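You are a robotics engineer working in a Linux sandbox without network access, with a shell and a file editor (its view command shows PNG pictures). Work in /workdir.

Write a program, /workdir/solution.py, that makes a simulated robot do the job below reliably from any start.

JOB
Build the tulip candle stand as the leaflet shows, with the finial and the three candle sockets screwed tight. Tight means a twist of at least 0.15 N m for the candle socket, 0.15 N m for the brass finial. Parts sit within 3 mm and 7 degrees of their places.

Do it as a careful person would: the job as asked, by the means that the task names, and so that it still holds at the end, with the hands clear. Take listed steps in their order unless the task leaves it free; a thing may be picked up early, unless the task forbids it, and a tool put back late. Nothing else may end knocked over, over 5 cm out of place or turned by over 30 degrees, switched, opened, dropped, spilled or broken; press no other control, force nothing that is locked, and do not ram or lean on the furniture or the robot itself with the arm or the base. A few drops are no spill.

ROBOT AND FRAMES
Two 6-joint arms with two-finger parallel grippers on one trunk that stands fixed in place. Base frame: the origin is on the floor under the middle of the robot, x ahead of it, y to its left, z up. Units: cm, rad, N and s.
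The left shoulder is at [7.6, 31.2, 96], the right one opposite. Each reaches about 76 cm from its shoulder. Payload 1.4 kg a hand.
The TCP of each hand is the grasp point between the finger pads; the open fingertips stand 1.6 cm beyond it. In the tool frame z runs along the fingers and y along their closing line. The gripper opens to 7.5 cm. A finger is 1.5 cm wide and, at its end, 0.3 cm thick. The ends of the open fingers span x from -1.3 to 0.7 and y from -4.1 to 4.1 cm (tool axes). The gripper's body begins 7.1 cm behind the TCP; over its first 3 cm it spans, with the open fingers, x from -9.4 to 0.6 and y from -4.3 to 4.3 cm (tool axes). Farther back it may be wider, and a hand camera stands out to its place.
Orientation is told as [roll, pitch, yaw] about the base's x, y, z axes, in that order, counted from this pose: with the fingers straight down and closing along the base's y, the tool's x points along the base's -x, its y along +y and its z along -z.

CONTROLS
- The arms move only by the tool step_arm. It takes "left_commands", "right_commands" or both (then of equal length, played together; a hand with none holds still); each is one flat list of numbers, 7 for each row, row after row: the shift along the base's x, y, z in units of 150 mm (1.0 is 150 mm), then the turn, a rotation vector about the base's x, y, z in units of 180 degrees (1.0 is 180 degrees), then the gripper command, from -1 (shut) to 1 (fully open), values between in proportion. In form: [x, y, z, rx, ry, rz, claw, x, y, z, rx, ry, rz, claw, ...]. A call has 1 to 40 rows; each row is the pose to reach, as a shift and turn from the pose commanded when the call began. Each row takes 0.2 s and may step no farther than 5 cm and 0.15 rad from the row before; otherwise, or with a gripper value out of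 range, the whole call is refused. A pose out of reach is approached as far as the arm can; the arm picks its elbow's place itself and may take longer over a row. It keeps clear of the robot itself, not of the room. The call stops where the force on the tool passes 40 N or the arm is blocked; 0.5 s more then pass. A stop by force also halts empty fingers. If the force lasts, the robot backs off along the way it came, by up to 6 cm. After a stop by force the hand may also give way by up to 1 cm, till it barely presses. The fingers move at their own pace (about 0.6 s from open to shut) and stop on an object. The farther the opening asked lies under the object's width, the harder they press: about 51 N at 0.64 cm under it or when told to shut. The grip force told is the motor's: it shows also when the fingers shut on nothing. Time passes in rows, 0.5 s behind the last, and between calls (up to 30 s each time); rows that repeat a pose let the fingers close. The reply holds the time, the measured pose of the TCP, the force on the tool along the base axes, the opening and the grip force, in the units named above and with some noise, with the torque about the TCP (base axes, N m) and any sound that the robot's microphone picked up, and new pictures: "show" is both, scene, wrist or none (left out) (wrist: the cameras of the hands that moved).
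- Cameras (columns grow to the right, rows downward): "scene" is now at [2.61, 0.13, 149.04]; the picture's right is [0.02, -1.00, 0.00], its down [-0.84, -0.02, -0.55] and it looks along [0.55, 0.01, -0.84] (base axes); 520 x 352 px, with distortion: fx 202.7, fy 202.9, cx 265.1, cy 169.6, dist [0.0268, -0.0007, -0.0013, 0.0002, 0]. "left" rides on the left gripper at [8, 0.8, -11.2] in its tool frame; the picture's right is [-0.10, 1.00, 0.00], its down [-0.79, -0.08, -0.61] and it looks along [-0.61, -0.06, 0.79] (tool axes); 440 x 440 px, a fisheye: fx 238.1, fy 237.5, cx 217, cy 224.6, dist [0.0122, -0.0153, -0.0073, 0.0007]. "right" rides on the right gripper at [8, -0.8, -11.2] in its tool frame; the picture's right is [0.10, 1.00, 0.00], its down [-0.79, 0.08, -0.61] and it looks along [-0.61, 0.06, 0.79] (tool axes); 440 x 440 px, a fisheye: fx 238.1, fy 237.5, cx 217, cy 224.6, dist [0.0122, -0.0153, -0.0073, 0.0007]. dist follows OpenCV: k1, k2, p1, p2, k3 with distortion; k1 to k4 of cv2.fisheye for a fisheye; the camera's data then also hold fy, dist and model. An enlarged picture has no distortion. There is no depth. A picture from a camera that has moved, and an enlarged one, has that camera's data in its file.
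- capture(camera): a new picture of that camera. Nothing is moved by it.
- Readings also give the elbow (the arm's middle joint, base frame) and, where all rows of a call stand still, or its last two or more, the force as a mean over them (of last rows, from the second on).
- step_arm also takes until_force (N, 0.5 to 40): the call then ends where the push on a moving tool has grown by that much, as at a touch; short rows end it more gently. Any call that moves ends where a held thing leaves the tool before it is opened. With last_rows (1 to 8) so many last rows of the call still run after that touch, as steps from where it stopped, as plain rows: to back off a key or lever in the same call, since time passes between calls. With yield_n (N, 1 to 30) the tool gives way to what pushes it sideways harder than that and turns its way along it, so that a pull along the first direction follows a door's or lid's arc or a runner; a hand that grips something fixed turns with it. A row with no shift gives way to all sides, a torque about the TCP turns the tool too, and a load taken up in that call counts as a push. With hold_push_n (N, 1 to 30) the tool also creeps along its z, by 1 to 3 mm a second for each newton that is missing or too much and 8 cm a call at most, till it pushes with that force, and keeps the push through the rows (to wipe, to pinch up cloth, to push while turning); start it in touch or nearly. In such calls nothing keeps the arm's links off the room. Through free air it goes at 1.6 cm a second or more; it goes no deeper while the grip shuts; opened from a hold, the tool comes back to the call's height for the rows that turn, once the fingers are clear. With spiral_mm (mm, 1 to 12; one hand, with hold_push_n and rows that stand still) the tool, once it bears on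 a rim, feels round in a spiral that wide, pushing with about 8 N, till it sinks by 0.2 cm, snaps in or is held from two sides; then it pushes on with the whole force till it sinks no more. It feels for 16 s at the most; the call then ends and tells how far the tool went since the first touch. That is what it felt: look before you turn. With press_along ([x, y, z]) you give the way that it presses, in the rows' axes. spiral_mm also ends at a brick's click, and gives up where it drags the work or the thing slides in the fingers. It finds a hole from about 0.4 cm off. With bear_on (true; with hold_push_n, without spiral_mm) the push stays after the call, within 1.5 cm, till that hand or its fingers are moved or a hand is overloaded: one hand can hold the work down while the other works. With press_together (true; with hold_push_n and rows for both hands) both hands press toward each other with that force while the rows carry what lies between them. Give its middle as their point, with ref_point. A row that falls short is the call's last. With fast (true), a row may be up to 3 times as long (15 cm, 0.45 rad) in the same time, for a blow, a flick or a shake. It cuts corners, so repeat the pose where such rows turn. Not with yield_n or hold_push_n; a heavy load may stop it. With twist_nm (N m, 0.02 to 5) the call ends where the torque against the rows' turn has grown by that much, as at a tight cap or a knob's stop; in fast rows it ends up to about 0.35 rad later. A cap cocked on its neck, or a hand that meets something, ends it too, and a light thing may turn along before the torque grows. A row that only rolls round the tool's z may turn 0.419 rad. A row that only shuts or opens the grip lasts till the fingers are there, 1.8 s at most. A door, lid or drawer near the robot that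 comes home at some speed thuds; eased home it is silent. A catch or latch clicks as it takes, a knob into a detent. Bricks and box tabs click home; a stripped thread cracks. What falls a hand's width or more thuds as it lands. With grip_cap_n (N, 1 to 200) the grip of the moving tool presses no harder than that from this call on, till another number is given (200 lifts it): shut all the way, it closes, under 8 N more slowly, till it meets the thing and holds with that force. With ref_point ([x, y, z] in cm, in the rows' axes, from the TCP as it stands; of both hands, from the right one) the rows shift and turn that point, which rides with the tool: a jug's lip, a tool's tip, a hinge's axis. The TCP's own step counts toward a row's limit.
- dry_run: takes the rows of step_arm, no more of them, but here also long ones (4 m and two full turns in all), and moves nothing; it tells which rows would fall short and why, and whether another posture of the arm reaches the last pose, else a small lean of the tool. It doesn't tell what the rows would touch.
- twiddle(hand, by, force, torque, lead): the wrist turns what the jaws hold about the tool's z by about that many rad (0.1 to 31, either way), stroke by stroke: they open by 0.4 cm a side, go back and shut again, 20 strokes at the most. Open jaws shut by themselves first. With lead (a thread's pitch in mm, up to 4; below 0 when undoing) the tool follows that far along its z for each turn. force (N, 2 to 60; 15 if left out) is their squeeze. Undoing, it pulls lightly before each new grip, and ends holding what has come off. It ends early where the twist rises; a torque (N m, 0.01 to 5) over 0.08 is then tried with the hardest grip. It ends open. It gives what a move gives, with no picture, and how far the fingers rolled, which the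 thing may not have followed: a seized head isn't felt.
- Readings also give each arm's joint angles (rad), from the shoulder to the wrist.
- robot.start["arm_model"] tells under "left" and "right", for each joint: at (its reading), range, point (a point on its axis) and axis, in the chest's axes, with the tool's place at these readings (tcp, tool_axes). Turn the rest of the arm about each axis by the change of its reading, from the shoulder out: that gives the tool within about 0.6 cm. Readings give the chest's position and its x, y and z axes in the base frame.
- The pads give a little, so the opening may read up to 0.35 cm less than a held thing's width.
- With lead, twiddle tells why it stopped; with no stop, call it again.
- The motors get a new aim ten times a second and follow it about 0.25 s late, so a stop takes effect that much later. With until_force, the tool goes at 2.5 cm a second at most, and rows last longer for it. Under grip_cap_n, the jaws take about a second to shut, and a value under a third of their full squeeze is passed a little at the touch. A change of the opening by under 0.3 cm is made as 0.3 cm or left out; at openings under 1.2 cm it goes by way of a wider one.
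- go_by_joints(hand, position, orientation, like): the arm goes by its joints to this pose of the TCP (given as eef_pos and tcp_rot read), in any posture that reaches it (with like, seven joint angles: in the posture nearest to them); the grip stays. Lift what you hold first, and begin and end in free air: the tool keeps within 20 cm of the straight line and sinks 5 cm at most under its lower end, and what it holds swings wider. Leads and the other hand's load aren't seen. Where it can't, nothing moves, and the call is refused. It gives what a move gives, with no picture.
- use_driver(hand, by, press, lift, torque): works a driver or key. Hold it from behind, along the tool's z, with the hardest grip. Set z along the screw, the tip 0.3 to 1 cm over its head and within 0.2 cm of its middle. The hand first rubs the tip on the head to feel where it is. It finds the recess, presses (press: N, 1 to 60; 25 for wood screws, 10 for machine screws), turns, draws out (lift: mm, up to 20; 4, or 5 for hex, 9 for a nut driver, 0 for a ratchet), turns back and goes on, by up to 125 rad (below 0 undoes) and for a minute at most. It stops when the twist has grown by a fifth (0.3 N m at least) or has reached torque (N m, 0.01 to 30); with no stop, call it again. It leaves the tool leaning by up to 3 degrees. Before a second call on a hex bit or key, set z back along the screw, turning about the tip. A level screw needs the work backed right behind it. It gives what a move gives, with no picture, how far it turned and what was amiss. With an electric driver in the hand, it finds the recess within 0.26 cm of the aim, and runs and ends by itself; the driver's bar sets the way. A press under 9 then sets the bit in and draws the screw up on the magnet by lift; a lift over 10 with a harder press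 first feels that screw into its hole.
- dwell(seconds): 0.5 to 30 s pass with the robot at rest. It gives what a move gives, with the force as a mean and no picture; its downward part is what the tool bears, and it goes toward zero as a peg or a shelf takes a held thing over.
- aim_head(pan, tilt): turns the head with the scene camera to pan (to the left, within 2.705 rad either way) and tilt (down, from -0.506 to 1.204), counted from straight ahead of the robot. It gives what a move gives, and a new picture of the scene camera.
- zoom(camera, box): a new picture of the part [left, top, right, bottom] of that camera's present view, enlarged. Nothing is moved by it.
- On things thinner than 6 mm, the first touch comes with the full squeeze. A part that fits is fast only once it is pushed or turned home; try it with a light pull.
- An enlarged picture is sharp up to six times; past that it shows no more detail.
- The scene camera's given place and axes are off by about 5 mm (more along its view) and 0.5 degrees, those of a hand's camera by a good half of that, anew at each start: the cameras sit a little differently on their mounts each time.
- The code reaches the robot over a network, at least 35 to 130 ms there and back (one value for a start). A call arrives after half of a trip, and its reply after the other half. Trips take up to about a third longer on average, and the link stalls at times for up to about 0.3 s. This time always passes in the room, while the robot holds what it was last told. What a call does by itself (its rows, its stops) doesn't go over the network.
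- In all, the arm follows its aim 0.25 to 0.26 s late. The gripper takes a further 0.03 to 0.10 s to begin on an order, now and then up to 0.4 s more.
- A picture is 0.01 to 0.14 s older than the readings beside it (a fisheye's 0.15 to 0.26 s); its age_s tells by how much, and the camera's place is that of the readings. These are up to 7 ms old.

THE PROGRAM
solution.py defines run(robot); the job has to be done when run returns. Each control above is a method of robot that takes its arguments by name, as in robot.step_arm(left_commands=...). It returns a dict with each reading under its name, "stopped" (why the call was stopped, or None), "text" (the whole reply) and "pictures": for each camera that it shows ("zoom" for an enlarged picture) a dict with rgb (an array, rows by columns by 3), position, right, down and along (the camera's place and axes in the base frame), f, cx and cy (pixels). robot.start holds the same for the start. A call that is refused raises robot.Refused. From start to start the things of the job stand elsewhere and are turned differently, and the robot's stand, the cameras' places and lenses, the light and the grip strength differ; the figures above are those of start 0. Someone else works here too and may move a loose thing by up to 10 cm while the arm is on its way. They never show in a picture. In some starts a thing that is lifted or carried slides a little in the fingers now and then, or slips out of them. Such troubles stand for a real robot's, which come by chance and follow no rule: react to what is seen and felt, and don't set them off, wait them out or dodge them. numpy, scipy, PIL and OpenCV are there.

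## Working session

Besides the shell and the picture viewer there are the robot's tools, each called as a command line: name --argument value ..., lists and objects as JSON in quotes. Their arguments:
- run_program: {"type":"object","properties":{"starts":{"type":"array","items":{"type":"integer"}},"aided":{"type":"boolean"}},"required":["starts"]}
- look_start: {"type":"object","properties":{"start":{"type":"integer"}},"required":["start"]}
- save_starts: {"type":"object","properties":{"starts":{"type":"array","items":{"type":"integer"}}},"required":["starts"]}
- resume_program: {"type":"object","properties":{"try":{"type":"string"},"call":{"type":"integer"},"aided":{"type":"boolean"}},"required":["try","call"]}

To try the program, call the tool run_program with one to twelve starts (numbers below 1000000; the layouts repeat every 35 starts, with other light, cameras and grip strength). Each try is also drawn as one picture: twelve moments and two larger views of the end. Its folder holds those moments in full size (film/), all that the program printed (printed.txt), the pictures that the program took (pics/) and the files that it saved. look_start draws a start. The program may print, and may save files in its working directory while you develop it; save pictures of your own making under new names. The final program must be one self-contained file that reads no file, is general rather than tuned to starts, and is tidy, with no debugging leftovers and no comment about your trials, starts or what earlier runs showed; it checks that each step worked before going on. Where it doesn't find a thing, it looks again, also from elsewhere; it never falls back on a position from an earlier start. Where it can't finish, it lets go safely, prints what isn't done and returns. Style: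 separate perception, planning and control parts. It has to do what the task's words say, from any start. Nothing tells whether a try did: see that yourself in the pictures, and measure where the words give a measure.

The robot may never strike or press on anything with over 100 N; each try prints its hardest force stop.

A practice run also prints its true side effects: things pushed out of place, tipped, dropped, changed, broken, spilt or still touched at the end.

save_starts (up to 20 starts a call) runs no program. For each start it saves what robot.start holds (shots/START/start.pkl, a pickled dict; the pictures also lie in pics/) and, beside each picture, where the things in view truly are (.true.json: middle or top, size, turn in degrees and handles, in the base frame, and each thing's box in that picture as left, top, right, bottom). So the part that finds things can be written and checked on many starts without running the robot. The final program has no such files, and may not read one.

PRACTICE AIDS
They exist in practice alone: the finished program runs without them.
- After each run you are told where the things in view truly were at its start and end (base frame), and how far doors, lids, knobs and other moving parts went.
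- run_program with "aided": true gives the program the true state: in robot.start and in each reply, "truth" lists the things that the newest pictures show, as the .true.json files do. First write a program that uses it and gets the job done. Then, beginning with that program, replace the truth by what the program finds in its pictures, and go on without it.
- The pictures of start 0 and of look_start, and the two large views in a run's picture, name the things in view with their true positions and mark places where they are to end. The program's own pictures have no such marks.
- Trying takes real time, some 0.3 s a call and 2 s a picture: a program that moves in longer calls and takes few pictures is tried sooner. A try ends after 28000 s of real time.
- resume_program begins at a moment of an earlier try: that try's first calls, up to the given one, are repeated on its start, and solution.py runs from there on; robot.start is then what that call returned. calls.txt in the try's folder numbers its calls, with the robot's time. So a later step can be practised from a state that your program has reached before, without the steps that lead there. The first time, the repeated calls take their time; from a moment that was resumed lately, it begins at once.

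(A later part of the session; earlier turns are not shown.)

run_program --starts '[112,113,140,141,144,145,151,154,158,159,147,148]' --aided false

```text
start 112: the program ran to its end; ended at 2293 s after 1004 calls; force stops 1, the hardest at 40 N; side effects: none; picture: runs/025_start112/film.png
truly, at the start (base frame, cm): candle stand foot middle [41.4, -2.8, 81.9], turned -90.0 degrees; wax pan middle [26.8, -30.3, 75.1], turned -86.0 degrees; short candle middle [26.9, 23.6, 77.7], turned -85.0 degrees; red tulip glass middle [27.4, -39.6, 79.1], turned -86.0 degrees; brass branch middle [43.3, 34.0, 77.0], turned -85.0 degrees; brass branch middle [34.7, 33.3, 77.0], turned -85.0 degrees; wax pan middle [35.4, -29.7, 75.1], turned -86.0 degrees; short candle middle [35.5, 24.3, 77.7], turned -85.0 degrees; red tulip glass middle [44.5, -38.5, 79.1], turned -86.0 degrees; red tulip glass middle [36.0, -39.0, 79.1], turned -86.0 degrees; wax pan middle [43.9, -29.2, 75.1], turned -86.0 degrees; short candle middle [44.0, 25.0, 77.7], turned -85.0 degrees; brass branch middle [26.2, 32.6, 77.0], turned -85.0 degrees; locking disc middle [39.0, 18.1, 75.1], turned -85.0 degrees; candle socket middle [26.3, -22.6, 75.9], turned -86.0 degrees; candle socket middle [34.9, -22.1, 75.9], turned -86.0 degrees
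truly, at the end (base frame, cm): candle stand foot middle [28.9, -3.8, 81.9], turned -138.0 degrees; wax pan middle [20.5, -5.1, 88.6], turned -51.0 degrees; short candle middle [34.2, -10.2, 92.7], turned -46.0 degrees; red tulip glass middle [31.8, 4.2, 92.8], turned -88.0 degrees; brass branch middle [30.6, 1.2, 86.9], turned 70.0 degrees; wax pan middle [31.7, 4.2, 88.6], turned 13.0 degrees; short candle middle [20.6, -5.1, 92.7], turned 173.0 degrees; red tulip glass middle [20.7, -5.0, 92.8], turned -38.0 degrees; red tulip glass middle [34.3, -10.2, 92.8], turned -76.0 degrees; wax pan middle [34.3, -10.1, 88.6], turned -67.0 degrees; short candle middle [31.7, 4.1, 92.7], turned -126.0 degrees; brass branch middle [32.3, -7.8, 86.9], turned -51.0 degrees; locking disc middle [28.9, -3.8, 88.1], turned -85.0 degrees; candle socket middle [20.6, -5.1, 89.6], turned -15.0 degrees; brass finial middle [28.9, -3.7, 90.8], turned -66.0 degrees; tulip glass tray middle [38.4, -31.0, 74.7], turned -86.0 degrees
socket3 Trouble: stopped in row 15 (right hand): the force on the tool passed its limit at 40 N (the reading
The candle stand is built.
clock 2292.6

start 113: the program ran to its end; ended at 2292 s after 1099 calls; force stops 0; side effects: none; picture: runs/025_start113/film.png
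truly, at the start (base frame, cm): candle stand foot middle [52.0, 0.2, 81.9], turned -63.0 degrees; wax pan middle [41.5, -26.6, 75.1], turned -90.0 degrees; short candle middle [43.3, 25.7, 77.7], turned -90.0 degrees; red tulip glass middle [41.5, -35.9, 79.1], turned -90.0 degrees; brass branch middle [60.5, 34.7, 77.0], turned -90.0 degrees; brass branch middle [51.9, 34.7, 77.0], turned -90.0 degrees; wax pan middle [50.1, -26.6, 75.1], turned -90.0 degrees; short candle middle [51.9, 25.7, 77.7], turned -90.0 degrees; red tulip glass middle [58.7, -35.9, 79.1], turned -90.0 degrees; red tulip glass middle [50.1, -35.9, 79.1], turned -90.0 degrees; wax pan middle [58.7, -26.6, 75.1], turned -90.0 degrees; short candle middle [60.5, 25.7, 77.7], turned -90.0 degrees; brass branch middle [43.3, 34.7, 77.0], turned -90.0 degrees; locking disc middle [54.9, 19.2, 75.1], turned -90.0 degrees; candle socket middle [41.6, -18.9, 75.9], turned -90.0 degrees; candle socket middle [50.2, -18.9, 75.9], turned -90.0 degrees
truly, at the end (base frame, cm): candle stand foot middle [44.2, -0.3, 81.9], turned -111.0 degrees; wax pan middle [51.7, -3.7, 88.6], turned -63.0 degrees; short candle middle [51.8, -3.7, 92.7], turned -120.0 degrees; red tulip glass middle [43.0, 8.0, 92.8], turned -40.0 degrees; brass branch middle [43.4, 4.9, 86.9], turned 97.0 degrees; brass branch middle [39.9, -3.4, 86.9], turned -145.0 degrees; wax pan middle [43.0, 8.1, 88.6], turned -46.0 degrees; short candle middle [37.3, -5.1, 92.7], turned -127.0 degrees; red tulip glass middle [37.4, -5.1, 92.8], turned -40.0 degrees; red tulip glass middle [51.8, -3.6, 92.8], turned -48.0 degrees; wax pan middle [37.3, -5.1, 88.6], turned -53.0 degrees; short candle middle [43.0, 8.0, 92.7], turned -109.0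 degrees; brass branch middle [48.9, -2.4, 86.9], turned -25.0 degrees; locking disc middle [44.1, -0.2, 88.1], turned -50.0 degrees; brass finial middle [44.1, -0.3, 90.8], turned -117.0 degrees; tulip glass tray middle [53.1, -28.1, 74.7], turned -90.0 degrees
The candle stand is built.
clock 2291.7

start 140: the program ran to its end; ended at 2192 s after 1034 calls; force stops 0; side effects: none; picture: runs/025_start140/film.png
truly, at the start (base frame, cm): candle stand foot middle [48.1, 2.4, 81.9], turned -118.0 degrees; wax pan middle [37.9, -23.5, 75.1], turned -93.0 degrees; short candle middle [36.4, 26.9, 77.7], turned -92.0 degrees; red tulip glass middle [37.4, -32.8, 79.1], turned -93.0 degrees; brass branch middle [53.9, 35.2, 77.0], turned -92.0 degrees; brass branch middle [45.3, 35.6, 77.0], turned -92.0 degrees; wax pan middle [46.5, -24.0, 75.1], turned -93.0 degrees; short candle middle [45.0, 26.5, 77.7], turned -92.0 degrees; red tulip glass middle [54.6, -33.7, 79.1], turned -93.0 degrees; red tulip glass middle [46.0, -33.3, 79.1], turned -93.0 degrees; wax pan middle [55.1, -24.4, 75.1], turned -93.0 degrees; short candle middle [53.6, 26.2, 77.7], turned -92.0 degrees; brass branch middle [36.7, 35.9, 77.0], turned -92.0 degrees; locking disc middle [47.7, 19.9, 75.1], turned -92.0 degrees; candle socket middle [38.3, -15.8, 75.9], turned -93.0 degrees; candle socket middle [46.9, -16.3, 75.9], turned -93.0 degrees
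truly, at the end (base frame, cm): candle stand foot middle [39.7, -2.3, 81.9], turned -113.0 degrees; wax pan middle [39.0, 6.2, 88.6], turned -50.0 degrees; short candle middle [47.2, -5.9, 92.7], turned -73.0 degrees; red tulip glass middle [39.0, 6.1, 92.8], turned -61.0 degrees; brass branch middle [39.2, 3.0, 86.9], turned 94.0 degrees; brass branch middle [35.3, -5.2, 86.9], turned -146.0 degrees; wax pan middle [47.2, -5.8, 88.6], turned -70.0 degrees; short candle middle [32.7, -6.9, 92.7], turned -143.0 degrees; red tulip glass middle [32.8, -6.9, 92.8], turned -53.0 degrees; red tulip glass middle [47.3, -5.7, 92.8], turned -63.0 degrees; wax pan middle [32.7, -6.9, 88.6], turned -44.0 degrees; short candle middle [39.0, 6.1, 92.7], turned -139.0 degrees; brass branch middle [44.4, -4.4, 86.9], turned -26.0 degrees; locking disc middle [39.6, -2.2, 88.1], turned -126.0 degrees; brass finial middle [39.6, -2.2, 90.8], turned -114.0 degrees; brass branch tray middle [48.1, 28.9, 75.2], turned -92.0 degrees
The candle stand is built.
clock 2191.7

start 141: the program ran to its end; ended at 2406 s after 1143 calls; force stops 1, the hardest at 40 N; side effects: none; picture: runs/025_start141/film.png
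truly, at the start (base frame, cm): candle stand foot middle [46.0, -9.5, 81.9], turned -77.0 degrees; wax pan middle [30.8, -36.4, 75.1], turned -90.0 degrees; short candle middle [31.0, 20.0, 77.7], turned -90.0 degrees; red tulip glass middle [30.8, -45.7, 79.1], turned -90.0 degrees; brass branch middle [48.2, 29.1, 77.0], turned -90.0 degrees; brass branch middle [39.6, 29.0, 77.0], turned -90.0 degrees; wax pan middle [39.4, -36.4, 75.1], turned -90.0 degrees; short candle middle [39.6, 20.0, 77.7], turned -90.0 degrees; red tulip glass middle [48.0, -45.7, 79.1], turned -90.0 degrees; red tulip glass middle [39.4, -45.7, 79.1], turned -90.0 degrees; wax pan middle [48.0, -36.4, 75.1], turned -90.0 degrees; short candle middle [48.2, 20.0, 77.7], turned -90.0 degrees; brass branch middle [31.0, 29.0, 77.0], turned -90.0 degrees; locking disc middle [42.6, 13.5, 75.1], turned -90.0 degrees; candle socket middle [30.8, -28.7, 75.9], turned -90.0 degrees; candle socket middle [39.4, -28.7, 75.9], turned -90.0 degrees
truly, at the end (base frame, cm): candle stand foot middle [33.1, -5.8, 81.9], turned -82.0 degrees; wax pan middle [41.4, -5.1, 88.6], turned -45.0 degrees; short candle middle [41.3, -5.0, 92.7], turned -40.0 degrees; red tulip glass middle [41.5, -5.0, 92.8], turned 9.0 degrees; brass branch middle [30.0, -1.6, 86.9], turned 125.0 degrees; brass branch middle [38.3, -5.3, 86.9], turned 5.0 degrees; wax pan middle [28.2, 1.1, 88.6], turned -22.0 degrees; short candle middle [29.7, -13.5, 92.7], turned -128.0 degrees; red tulip glass middle [29.8, -13.5, 92.8], turned -31.0 degrees; red tulip glass middle [28.2, 1.1, 92.8], turned -41.0 degrees; wax pan middle [29.8, -13.5, 88.6], turned -51.0 degrees; short candle middle [28.2, 1.0, 92.7], turned -130.0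 degrees; brass branch middle [31.0, -10.6, 86.9], turned -114.0 degrees; locking disc middle [33.1, -5.8, 88.1], turned -92.0 degrees; candle socket middle [41.4, -5.0, 89.6], turned 17.0 degrees; candle socket middle [28.2, 1.0, 89.6], turned -4.0 degrees
socket1 Trouble: stopped in row 13 (right hand): the force on the tool passed its limit at 40 N (the reading
glass2 Trouble: the glass is not where it was
The candle stand is built.
clock 2406.3

start 144: the program ran to its end; ended at 2237 s after 1019 calls; force stops 0; side effects: none; picture: runs/025_start144/film.png
truly, at the start (base frame, cm): candle stand foot middle [53.3, 2.0, 81.9], turned -114.0 degrees; wax pan middle [36.5, -25.1, 75.1], turned -93.0 degrees; short candle middle [37.1, 31.3, 77.7], turned -90.0 degrees; red tulip glass middle [36.0, -34.4, 79.1], turned -93.0 degrees; brass branch middle [54.4, 40.3, 77.0], turned -90.0 degrees; brass branch middle [45.8, 40.3, 77.0], turned -90.0 degrees; wax pan middle [45.0, -25.6, 75.1], turned -93.0 degrees; short candle middle [45.7, 31.3, 77.7], turned -90.0 degrees; red tulip glass middle [53.2, -35.3, 79.1], turned -93.0 degrees; red tulip glass middle [44.6, -34.9, 79.1], turned -93.0 degrees; wax pan middle [53.6, -26.0, 75.1], turned -93.0 degrees; short candle middle [54.3, 31.2, 77.7], turned -90.0 degrees; brass branch middle [37.2, 40.4, 77.0], turned -90.0 degrees; locking disc middle [48.7, 24.8, 75.1], turned -90.0 degrees; candle socket middle [36.8, -17.4, 75.9], turned -93.0 degrees; candle socket middle [45.4, -17.9, 75.9], turned -93.0 degrees
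truly, at the end (base frame, cm): candle stand foot middle [40.0, -1.5, 81.9], turned -114.0 degrees; wax pan middle [39.4, 7.0, 88.6], turned -25.0 degrees; short candle middle [47.3, -5.2, 92.7], turned -94.0 degrees; red tulip glass middle [39.5, 7.0, 92.8], turned 17.0 degrees; brass branch middle [39.5, 3.8, 86.9], turned 92.0 degrees; brass branch middle [35.5, -4.4, 86.9], turned -147.0 degrees; wax pan middle [47.3, -5.2, 88.6], turned -68.0 degrees; short candle middle [32.9, -6.1, 92.7], turned -140.0 degrees; red tulip glass middle [33.0, -6.1, 92.8], turned -44.0 degrees; red tulip glass middle [47.4, -5.3, 92.8], turned -53.0 degrees; wax pan middle [32.9, -6.1, 88.6], turned -57.0 degrees; short candle middle [39.4, 6.9, 92.7], turned -134.0 degrees; brass branch middle [44.6, -3.8, 86.9], turned -28.0 degrees; locking disc middle [39.9, -1.4, 88.1], turned -123.0 degrees; brass finial middle [39.9, -1.5, 90.8], turned -106.0 degrees; brass branch tray middle [48.7, 33.8, 75.2], turned -90.0 degrees
The candle stand is built.
clock 2236.7

start 145: the program ran to its end; ended at 2232 s after 1000 calls; force stops 0; side effects: none; picture: runs/025_start145/film.png
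truly, at the start (base frame, cm): candle stand foot middle [48.7, 2.6, 81.9], turned -69.0 degrees; wax pan middle [36.7, -24.8, 75.1], turned -93.0 degrees; short candle middle [38.3, 28.2, 77.7], turned -81.0 degrees; red tulip glass middle [36.3, -34.0, 79.1], turned -93.0 degrees; brass branch middle [53.9, 39.8, 77.0], turned -81.0 degrees; brass branch middle [45.4, 38.5, 77.0], turned -81.0 degrees; wax pan middle [45.3, -25.2, 75.1], turned -93.0 degrees; short candle middle [46.8, 29.5, 77.7], turned -81.0 degrees; red tulip glass middle [53.5, -34.9, 79.1], turned -93.0 degrees; red tulip glass middle [44.9, -34.5, 79.1], turned -93.0 degrees; wax pan middle [53.9, -25.6, 75.1], turned -93.0 degrees; short candle middle [55.3, 30.8, 77.7], turned -81.0 degrees; brass branch middle [36.9, 37.2, 77.0], turned -81.0 degrees; locking disc middle [50.8, 23.5, 75.1], turned -81.0 degrees; candle socket middle [37.1, -17.1, 75.9], turned -93.0 degrees; candle socket middle [45.7, -17.5, 75.9], turned -93.0 degrees
truly, at the end (base frame, cm): candle stand foot middle [38.5, -2.6, 81.9], turned -111.0 degrees; wax pan middle [37.5, 5.7, 88.6], turned -47.0 degrees; short candle middle [46.1, -6.0, 92.7], turned -161.0 degrees; red tulip glass middle [37.6, 5.8, 92.8], turned -77.0 degrees; brass branch middle [37.8, 2.6, 86.9], turned 95.0 degrees; brass branch middle [34.3, -5.7, 86.9], turned -144.0 degrees; wax pan middle [46.1, -6.1, 88.6], turned -49.0 degrees; short candle middle [31.8, -7.6, 92.7], turned -130.0 degrees; red tulip glass middle [31.7, -7.6, 92.8], turned -42.0 degrees; red tulip glass middle [46.1, -6.0, 92.8], turned -52.0 degrees; wax pan middle [31.7, -7.5, 88.6], turned -55.0 degrees; short candle middle [37.5, 5.8, 92.7], turned -121.0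 degrees; brass branch middle [43.3, -4.7, 86.9], turned -25.0 degrees; locking disc middle [38.4, -2.7, 88.1], turned -128.0 degrees; brass finial middle [38.4, -2.6, 90.8], turned -137.0 degrees; brass branch tray middle [49.4, 32.4, 75.2], turned -81.0 degrees
The candle stand is built.
clock 2231.4

start 151: the program ran to its end; ended at 2271 s after 1044 calls; force stops 0; side effects: none; picture: runs/025_start151/film.png
truly, at the start (base frame, cm): candle stand foot middle [46.8, -2.4, 81.9], turned -121.0 degrees; wax pan middle [32.5, -33.0, 75.1], turned -86.0 degrees; short candle middle [32.4, 23.8, 77.7], turned -94.0 degrees; red tulip glass middle [33.1, -42.3, 79.1], turned -86.0 degrees; brass branch middle [50.2, 31.6, 77.0], turned -94.0 degrees; brass branch middle [41.6, 32.2, 77.0], turned -94.0 degrees; wax pan middle [41.1, -32.4, 75.1], turned -86.0 degrees; short candle middle [41.0, 23.2, 77.7], turned -94.0 degrees; red tulip glass middle [50.3, -41.2, 79.1], turned -86.0 degrees; red tulip glass middle [41.7, -41.7, 79.1], turned -86.0 degrees; wax pan middle [49.6, -31.9, 75.1], turned -86.0 degrees; short candle middle [49.5, 22.6, 77.7], turned -94.0 degrees; brass branch middle [33.1, 32.9, 77.0], turned -94.0 degrees; locking disc middle [43.5, 16.5, 75.1], turned -94.0 degrees; candle socket middle [32.0, -25.3, 75.9], turned -86.0 degrees; candle socket middle [40.6, -24.8, 75.9], turned -86.0 degrees
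truly, at the end (base frame, cm): candle stand foot middle [33.7, -3.0, 81.9], turned -102.0 degrees; wax pan middle [41.7, -5.1, 88.6], turned -1.0 degrees; short candle middle [41.7, -5.2, 92.7], turned -56.0 degrees; red tulip glass middle [41.8, -5.1, 92.8], turned -77.0 degrees; brass branch middle [32.2, 2.1, 86.9], turned 104.0 degrees; brass branch middle [30.2, -6.9, 86.9], turned -131.0 degrees; wax pan middle [31.5, 5.2, 88.6], turned -37.0 degrees; short candle middle [28.2, -9.3, 92.7], turned -144.0 degrees; red tulip glass middle [28.2, -9.2, 92.8], turned -36.0 degrees; red tulip glass middle [31.6, 5.2, 92.8], turned -16.0 degrees; wax pan middle [28.1, -9.2, 88.6], turned -47.0 degrees; short candle middle [31.5, 5.2, 92.7], turned -124.0 degrees; brass branch middle [38.7, -4.3, 86.9], turned -16.0 degrees; locking disc middle [33.6, -2.9, 88.1], turned -116.0 degrees; candle socket middle [41.7, -5.1, 89.6], turned 20.0 degrees; candle socket middle [28.1, -9.2, 89.6], turned -33.0 degrees
pan1 Trouble: the wax pan is not where it was
The candle stand is built.
clock 2271.1

start 154: the program ran to its end; ended at 2362 s after 1064 calls; force stops 0; side effects: none; picture: runs/025_start154/film.png
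truly, at the start (base frame, cm): candle stand foot middle [53.7, 1.0, 81.9], turned -78.0 degrees; wax pan middle [36.7, -29.6, 75.1], turned -92.0 degrees; short candle middle [38.3, 26.4, 77.7], turned -86.0 degrees; red tulip glass middle [36.4, -38.9, 79.1], turned -92.0 degrees; brass branch middle [54.9, 36.6, 77.0], turned -86.0 degrees; brass branch middle [46.3, 36.0, 77.0], turned -86.0 degrees; wax pan middle [45.3, -29.9, 75.1], turned -92.0 degrees; short candle middle [46.9, 27.0, 77.7], turned -86.0 degrees; red tulip glass middle [53.6, -39.4, 79.1], turned -92.0 degrees; red tulip glass middle [45.0, -39.2, 79.1], turned -92.0 degrees; wax pan middle [53.9, -30.1, 75.1], turned -92.0 degrees; short candle middle [55.5, 27.5, 77.7], turned -86.0 degrees; brass branch middle [37.8, 35.5, 77.0], turned -86.0 degrees; locking disc middle [50.3, 20.7, 75.1], turned -86.0 degrees; candle socket middle [36.9, -21.9, 75.9], turned -92.0 degrees; candle socket middle [45.5, -22.2, 75.9], turned -92.0 degrees
truly, at the end (base frame, cm): candle stand foot middle [39.3, -5.6, 81.9], turned -114.0 degrees; wax pan middle [38.8, 2.8, 88.6], turned -34.0 degrees; short candle middle [46.8, -9.3, 92.7], turned -165.0 degrees; red tulip glass middle [38.8, 2.8, 92.8], turned -1.0 degrees; brass branch middle [38.9, -0.3, 86.9], turned 92.0 degrees; brass branch middle [34.9, -8.5, 86.9], turned -148.0 degrees; wax pan middle [46.8, -9.3, 88.6], turned -64.0 degrees; short candle middle [32.2, -10.2, 92.7], turned -147.0 degrees; red tulip glass middle [32.2, -10.1, 92.8], turned -43.0 degrees; red tulip glass middle [46.8, -9.3, 92.8], turned -51.0 degrees; wax pan middle [32.2, -10.1, 88.6], turned -57.0 degrees; short candle middle [38.7, 2.8, 92.7], turned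 -125.0 degrees; brass branch middle [43.9, -7.9, 86.9], turned -27.0 degrees; locking disc middle [39.2, -5.6, 88.1], turned -118.0 degrees; brass finial middle [39.2, -5.6, 90.8], turned -117.0 degrees; tulip glass tray middle [48.3, -31.5, 74.7], turned -92.0 degrees
The candle stand is built.
clock 2362.1

start 158: the program ran to its end; ended at 2384 s after 1091 calls; force stops 0; side effects: none; picture: runs/025_start158/film.png
truly, at the start (base frame, cm): candle stand foot middle [43.2, -5.3, 81.9], turned -111.0 degrees; wax pan middle [32.8, -31.3, 75.1], turned -88.0 degrees; short candle middle [33.0, 25.0, 77.7], turned -83.0 degrees; red tulip glass middle [33.2, -40.6, 79.1], turned -88.0 degrees; brass branch middle [49.0, 36.0, 77.0], turned -83.0 degrees; brass branch middle [40.5, 35.0, 77.0], turned -83.0 degrees; wax pan middle [41.4, -30.9, 75.1], turned -88.0 degrees; short candle middle [41.5, 26.0, 77.7], turned -83.0 degrees; red tulip glass middle [50.3, -39.9, 79.1], turned -88.0 degrees; red tulip glass middle [41.8, -40.2, 79.1], turned -88.0 degrees; wax pan middle [50.0, -30.6, 75.1], turned -88.0 degrees; short candle middle [50.1, 27.0, 77.7], turned -83.0 degrees; brass branch middle [32.0, 34.0, 77.0], turned -83.0 degrees; locking disc middle [45.3, 19.9, 75.1], turned -83.0 degrees; candle socket middle [32.5, -23.6, 75.9], turned -88.0 degrees; candle socket middle [41.1, -23.2, 75.9], turned -88.0 degrees
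truly, at the end (base frame, cm): candle stand foot middle [34.1, -5.8, 81.9], turned -83.0 degrees; wax pan middle [42.3, -5.1, 88.6], turned -29.0 degrees; short candle middle [42.3, -5.2, 92.7], turned -53.0 degrees; red tulip glass middle [42.4, -5.0, 92.8], turned 4.0 degrees; brass branch middle [31.0, -1.5, 86.9], turned 124.0 degrees; brass branch middle [31.9, -10.6, 86.9], turned -114.0 degrees; wax pan middle [29.3, 1.1, 88.6], turned -33.0 degrees; short candle middle [30.6, -13.4, 92.7], turned -133.0 degrees; red tulip glass middle [30.7, -13.4, 92.8], turned -15.0 degrees; red tulip glass middle [29.3, 1.1, 92.8], turned -19.0 degrees; wax pan middle [30.7, -13.4, 88.6], turned -60.0 degrees; short candle middle [29.3, 1.1, 92.7], turned -133.0 degrees; brass branch middle [39.2, -5.3, 86.9], turned 4.0 degrees; locking disc middle [34.0, -5.9, 88.1], turned -96.0 degrees; candle socket middle [29.3, 1.1, 89.6], turned -22.0 degrees; brass finial middle [34.0, -5.8, 90.8], turned -136.0 degrees
place_foot Trouble: the foot is not where it was
glass3 Trouble: stopped in row 7 (right hand): the held thing left the tool; the commanded pose is now the 
The candle stand is built.
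clock 2383.4

start 159: the program ran to its end; ended at 2180 s after 1010 calls; force stops 0; side effects: none; picture: runs/025_start159/film.png
truly, at the start (base frame, cm): candle stand foot middle [47.2, -4.4, 81.9], turned -112.0 degrees; wax pan middle [36.9, -32.8, 75.1], turned -92.0 degrees; short candle middle [37.2, 21.2, 77.7], turned -87.0 degrees; red tulip glass middle [36.6, -42.1, 79.1], turned -92.0 degrees; brass branch middle [53.9, 31.1, 77.0], turned -87.0 degrees; brass branch middle [45.3, 30.7, 77.0], turned -87.0 degrees; wax pan middle [45.5, -33.0, 75.1], turned -92.0 degrees; short candle middle [45.7, 21.6, 77.7], turned -87.0 degrees; red tulip glass middle [53.8, -42.6, 79.1], turned -92.0 degrees; red tulip glass middle [45.2, -42.3, 79.1], turned -92.0 degrees; wax pan middle [54.1, -33.3, 75.1], turned -92.0 degrees; short candle middle [54.3, 22.1, 77.7], turned -87.0 degrees; brass branch middle [36.7, 30.2, 77.0], turned -87.0 degrees; locking disc middle [49.1, 15.3, 75.1], turned -87.0 degrees; candle socket middle [37.1, -25.1, 75.9], turned -92.0 degrees; candle socket middle [45.7, -25.3, 75.9], turned -92.0 degrees
truly, at the end (base frame, cm): candle stand foot middle [39.1, -2.4, 81.9], turned -71.0 degrees; wax pan middle [47.1, -0.1, 88.6], turned -50.0 degrees; short candle middle [37.0, -10.5, 92.7], turned -97.0 degrees; red tulip glass middle [47.1, -0.1, 92.8], turned -52.0 degrees; brass branch middle [35.1, 1.0, 86.9], turned 138.0 degrees; brass branch middle [44.1, -0.9, 86.9], turned 15.0 degrees; wax pan middle [32.7, 3.1, 88.6], turned -54.0 degrees; short candle middle [47.1, -0.1, 92.7], turned -107.0 degrees; red tulip glass middle [37.0, -10.5, 92.8], turned -53.0 degrees; red tulip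 glass middle [32.8, 3.2, 92.8], turned -22.0 degrees; wax pan middle [37.0, -10.6, 88.6], turned -65.0 degrees; short candle middle [32.8, 3.1, 92.7], turned -116.0 degrees; brass branch middle [37.8, -7.5, 86.9], turned -105.0 degrees; locking disc middle [39.1, -2.5, 88.1], turned -84.0 degrees; candle socket middle [47.1, -0.1, 89.6], turned -59.0 degrees; brass finial middle [39.0, -2.4, 90.8], turned -99.0 degrees
The candle stand is built.
clock 2180.2

start 147: the program ran to its end; ended at 2335 s after 1008 calls; force stops 0; side effects: none; picture: runs/025_start147/film.png
truly, at the start (base frame, cm): candle stand foot middle [41.4, -2.8, 81.9], turned -90.0 degrees; wax pan middle [26.8, -30.3, 75.1], turned -86.0 degrees; short candle middle [26.9, 23.6, 77.7], turned -85.0 degrees; red tulip glass middle [27.4, -39.6, 79.1], turned -86.0 degrees; brass branch middle [43.3, 34.0, 77.0], turned -85.0 degrees; brass branch middle [34.7, 33.3, 77.0], turned -85.0 degrees; wax pan middle [35.4, -29.7, 75.1], turned -86.0 degrees; short candle middle [35.4, 24.3, 77.7], turned -85.0 degrees; red tulip glass middle [44.5, -38.5, 79.1], turned -86.0 degrees; red tulip glass middle [36.0, -39.0, 79.1], turned -86.0 degrees; wax pan middle [43.9, -29.2, 75.1], turned -86.0 degrees; short candle middle [44.0, 25.0, 77.7], turned -85.0 degrees; brass branch middle [26.2, 32.6, 77.0], turned -85.0 degrees; locking disc middle [39.0, 18.1, 75.1], turned -85.0 degrees; candle socket middle [26.3, -22.6, 75.9], turned -86.0 degrees; candle socket middle [34.9, -22.0, 75.9], turned -86.0 degrees
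truly, at the end (base frame, cm): candle stand foot middle [28.0, -2.5, 81.9], turned -38.0 degrees; wax pan middle [30.9, -10.4, 88.6], turned -73.0 degrees; short candle middle [30.9, -10.5, 92.7], turned -45.0 degrees; red tulip glass middle [33.5, 3.9, 92.8], turned -89.0 degrees; brass branch middle [31.4, 1.4, 86.9], turned 49.0 degrees; wax pan middle [33.5, 3.8, 88.6], turned 10.0 degrees; short candle middle [33.4, 3.8, 92.7], turned -156.0 degrees; red tulip glass middle [30.9, -10.4, 92.8], turned -38.0 degrees; red tulip glass middle [19.7, -1.0, 92.8], turned -46.0 degrees; wax pan middle [19.8, -1.0, 88.6], turned -25.0 degrees; short candle middle [19.8, -1.1, 92.7], turned -146.0 degrees; brass branch middle [29.8, -7.5, 86.9], turned -71.0 degrees; locking disc middle [27.9, -2.5, 88.1], turned -43.0 degrees; candle socket middle [19.7, -1.0, 89.6], turned 37.0 degrees; brass finial middle [28.0, -2.6, 90.8], turned -68.0 degrees; tulip glass tray middle [38.5, -31.0, 74.7], turned -86.0 degrees
pan3 Trouble: the fingers met something on their way to the wax pan
socket3 Trouble: the candle socket is not where it was
The candle stand is built.
clock 2335.3

start 148: the program ran to its end; ended at 2257 s after 1064 calls; force stops 0; side effects: none; picture: runs/025_start148/film.png
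truly, at the start (base frame, cm): candle stand foot middle [52.0, 0.2, 81.9], turned -63.0 degrees; wax pan middle [41.5, -26.6, 75.1], turned -90.0 degrees; short candle middle [43.3, 25.6, 77.7], turned -90.0 degrees; red tulip glass middle [41.5, -35.9, 79.1], turned -90.0 degrees; brass branch middle [60.5, 34.7, 77.0], turned -90.0 degrees; brass branch middle [51.9, 34.7, 77.0], turned -90.0 degrees; wax pan middle [50.1, -26.6, 75.1], turned -90.0 degrees; short candle middle [51.9, 25.6, 77.7], turned -90.0 degrees; red tulip glass middle [58.7, -35.9, 79.1], turned -90.0 degrees; red tulip glass middle [50.1, -35.9, 79.1], turned -90.0 degrees; wax pan middle [58.7, -26.6, 75.1], turned -90.0 degrees; short candle middle [60.5, 25.7, 77.7], turned -90.0 degrees; brass branch middle [43.3, 34.7, 77.0], turned -90.0 degrees; locking disc middle [54.9, 19.2, 75.1], turned -90.0 degrees; candle socket middle [41.6, -18.9, 75.9], turned -90.0 degrees; candle socket middle [50.2, -18.9, 75.9], turned -90.0 degrees
truly, at the end (base frame, cm): candle stand foot middle [44.2, -0.2, 81.9], turned -111.0 degrees; wax pan middle [51.8, -3.5, 88.6], turned -64.0 degrees; short candle middle [51.8, -3.6, 92.7], turned -117.0 degrees; red tulip glass middle [43.2, 8.2, 92.8], turned -5.0 degrees; brass branch middle [43.5, 5.0, 86.9], turned 96.0 degrees; brass branch middle [39.9, -3.3, 86.9], turned -145.0 degrees; wax pan middle [43.1, 8.2, 88.6], turned -56.0 degrees; short candle middle [37.3, -5.2, 92.7], turned -131.0 degrees; red tulip glass middle [37.3, -5.1, 92.8], turned -40.0 degrees; red tulip glass middle [51.9, -3.5, 92.8], turned -48.0 degrees; wax pan middle [37.3, -5.2, 88.6], turned -52.0 degrees; short candle middle [43.2, 8.1, 92.7], turned -109.0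 degrees; brass branch middle [48.9, -2.2, 86.9], turned -24.0 degrees; locking disc middle [44.2, -0.2, 88.1], turned -53.0 degrees; brass finial middle [44.1, -0.2, 90.8], turned -109.0 degrees; tulip glass tray middle [53.1, -28.1, 74.7], turned -90.0 degrees
The candle stand is built.
clock 2256.7
```

```bash
cd /workdir && ls && wc -l src/* && cat mk.sh && ls runs | tail -20
```

```text
__pycache__
a1.py
a10.py
a11.py
a12.py
a13.py
a14.py
a15.py
a16.py
a17.py
a18.py
a19.py
a2.py
a20.py
a21.py
a22.py
a23.py
a24.py
a25.py
a26.py
a27.py
a28.py
a29.py
a3.py
a30.py
a31.py
a32.py
a33.py
a34.py
a35.py
a36.py
a37.py
a38.py
a4.py
a5.py
a6.py
a7.py
a8.py
a9.py
base0.py
c1.py
c2.py
calib.pkl
cams.pkl
cams2.pkl
cams3.pkl
dev.py
dry.py
e1.py
e2.py
e3.py
e4.py
e5.py
ed.py
failed.patch
fr.py
h_prior.py
h_rim.py
h_send.py
kin.py
lg.sh
lib.py
lint.py
m1.py
m2.py
m3.py
mk.sh
models.py
mont.py
off.py
old
par.json
pics
refit.py
replay.py
runs
shapefit.py
shots
solution.py
src
start0
t1.py
t2.py
t3.py
t4.py
t5.py
t6.py
t7.py
t8.py
t9.py
v
view.py
x1.py
x10.py
x11.py
x2.py
x3.py
x4.py
x5.py
x6.py
x7.py
x8.py
x9.py
xjob.py
   167 src/10_geom.py
   142 src/20_shape.py
   154 src/25_parts.py
   108 src/30_estimate.py
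   365 src/35_fit.py
   120 src/37_find.py
   346 src/40_eyes.py
   427 src/50_plan.py
   323 src/60_arm.py
   377 src/70_skills.py
   213 src/80_job.py
  2742 total
#!/bin/bash
cd /workdir; cat src/*.py "$@" > solution.py; python -m py_compile solution.py && python lint.py
024_start113
024_start114
024_start115
024_start117
024_start118
024_start120
024_start121
024_start122
025_start112
025_start113
025_start140
025_start141
025_start144
025_start145
025_start147
025_start148
025_start151
025_start154
025_start158
025_start159
```

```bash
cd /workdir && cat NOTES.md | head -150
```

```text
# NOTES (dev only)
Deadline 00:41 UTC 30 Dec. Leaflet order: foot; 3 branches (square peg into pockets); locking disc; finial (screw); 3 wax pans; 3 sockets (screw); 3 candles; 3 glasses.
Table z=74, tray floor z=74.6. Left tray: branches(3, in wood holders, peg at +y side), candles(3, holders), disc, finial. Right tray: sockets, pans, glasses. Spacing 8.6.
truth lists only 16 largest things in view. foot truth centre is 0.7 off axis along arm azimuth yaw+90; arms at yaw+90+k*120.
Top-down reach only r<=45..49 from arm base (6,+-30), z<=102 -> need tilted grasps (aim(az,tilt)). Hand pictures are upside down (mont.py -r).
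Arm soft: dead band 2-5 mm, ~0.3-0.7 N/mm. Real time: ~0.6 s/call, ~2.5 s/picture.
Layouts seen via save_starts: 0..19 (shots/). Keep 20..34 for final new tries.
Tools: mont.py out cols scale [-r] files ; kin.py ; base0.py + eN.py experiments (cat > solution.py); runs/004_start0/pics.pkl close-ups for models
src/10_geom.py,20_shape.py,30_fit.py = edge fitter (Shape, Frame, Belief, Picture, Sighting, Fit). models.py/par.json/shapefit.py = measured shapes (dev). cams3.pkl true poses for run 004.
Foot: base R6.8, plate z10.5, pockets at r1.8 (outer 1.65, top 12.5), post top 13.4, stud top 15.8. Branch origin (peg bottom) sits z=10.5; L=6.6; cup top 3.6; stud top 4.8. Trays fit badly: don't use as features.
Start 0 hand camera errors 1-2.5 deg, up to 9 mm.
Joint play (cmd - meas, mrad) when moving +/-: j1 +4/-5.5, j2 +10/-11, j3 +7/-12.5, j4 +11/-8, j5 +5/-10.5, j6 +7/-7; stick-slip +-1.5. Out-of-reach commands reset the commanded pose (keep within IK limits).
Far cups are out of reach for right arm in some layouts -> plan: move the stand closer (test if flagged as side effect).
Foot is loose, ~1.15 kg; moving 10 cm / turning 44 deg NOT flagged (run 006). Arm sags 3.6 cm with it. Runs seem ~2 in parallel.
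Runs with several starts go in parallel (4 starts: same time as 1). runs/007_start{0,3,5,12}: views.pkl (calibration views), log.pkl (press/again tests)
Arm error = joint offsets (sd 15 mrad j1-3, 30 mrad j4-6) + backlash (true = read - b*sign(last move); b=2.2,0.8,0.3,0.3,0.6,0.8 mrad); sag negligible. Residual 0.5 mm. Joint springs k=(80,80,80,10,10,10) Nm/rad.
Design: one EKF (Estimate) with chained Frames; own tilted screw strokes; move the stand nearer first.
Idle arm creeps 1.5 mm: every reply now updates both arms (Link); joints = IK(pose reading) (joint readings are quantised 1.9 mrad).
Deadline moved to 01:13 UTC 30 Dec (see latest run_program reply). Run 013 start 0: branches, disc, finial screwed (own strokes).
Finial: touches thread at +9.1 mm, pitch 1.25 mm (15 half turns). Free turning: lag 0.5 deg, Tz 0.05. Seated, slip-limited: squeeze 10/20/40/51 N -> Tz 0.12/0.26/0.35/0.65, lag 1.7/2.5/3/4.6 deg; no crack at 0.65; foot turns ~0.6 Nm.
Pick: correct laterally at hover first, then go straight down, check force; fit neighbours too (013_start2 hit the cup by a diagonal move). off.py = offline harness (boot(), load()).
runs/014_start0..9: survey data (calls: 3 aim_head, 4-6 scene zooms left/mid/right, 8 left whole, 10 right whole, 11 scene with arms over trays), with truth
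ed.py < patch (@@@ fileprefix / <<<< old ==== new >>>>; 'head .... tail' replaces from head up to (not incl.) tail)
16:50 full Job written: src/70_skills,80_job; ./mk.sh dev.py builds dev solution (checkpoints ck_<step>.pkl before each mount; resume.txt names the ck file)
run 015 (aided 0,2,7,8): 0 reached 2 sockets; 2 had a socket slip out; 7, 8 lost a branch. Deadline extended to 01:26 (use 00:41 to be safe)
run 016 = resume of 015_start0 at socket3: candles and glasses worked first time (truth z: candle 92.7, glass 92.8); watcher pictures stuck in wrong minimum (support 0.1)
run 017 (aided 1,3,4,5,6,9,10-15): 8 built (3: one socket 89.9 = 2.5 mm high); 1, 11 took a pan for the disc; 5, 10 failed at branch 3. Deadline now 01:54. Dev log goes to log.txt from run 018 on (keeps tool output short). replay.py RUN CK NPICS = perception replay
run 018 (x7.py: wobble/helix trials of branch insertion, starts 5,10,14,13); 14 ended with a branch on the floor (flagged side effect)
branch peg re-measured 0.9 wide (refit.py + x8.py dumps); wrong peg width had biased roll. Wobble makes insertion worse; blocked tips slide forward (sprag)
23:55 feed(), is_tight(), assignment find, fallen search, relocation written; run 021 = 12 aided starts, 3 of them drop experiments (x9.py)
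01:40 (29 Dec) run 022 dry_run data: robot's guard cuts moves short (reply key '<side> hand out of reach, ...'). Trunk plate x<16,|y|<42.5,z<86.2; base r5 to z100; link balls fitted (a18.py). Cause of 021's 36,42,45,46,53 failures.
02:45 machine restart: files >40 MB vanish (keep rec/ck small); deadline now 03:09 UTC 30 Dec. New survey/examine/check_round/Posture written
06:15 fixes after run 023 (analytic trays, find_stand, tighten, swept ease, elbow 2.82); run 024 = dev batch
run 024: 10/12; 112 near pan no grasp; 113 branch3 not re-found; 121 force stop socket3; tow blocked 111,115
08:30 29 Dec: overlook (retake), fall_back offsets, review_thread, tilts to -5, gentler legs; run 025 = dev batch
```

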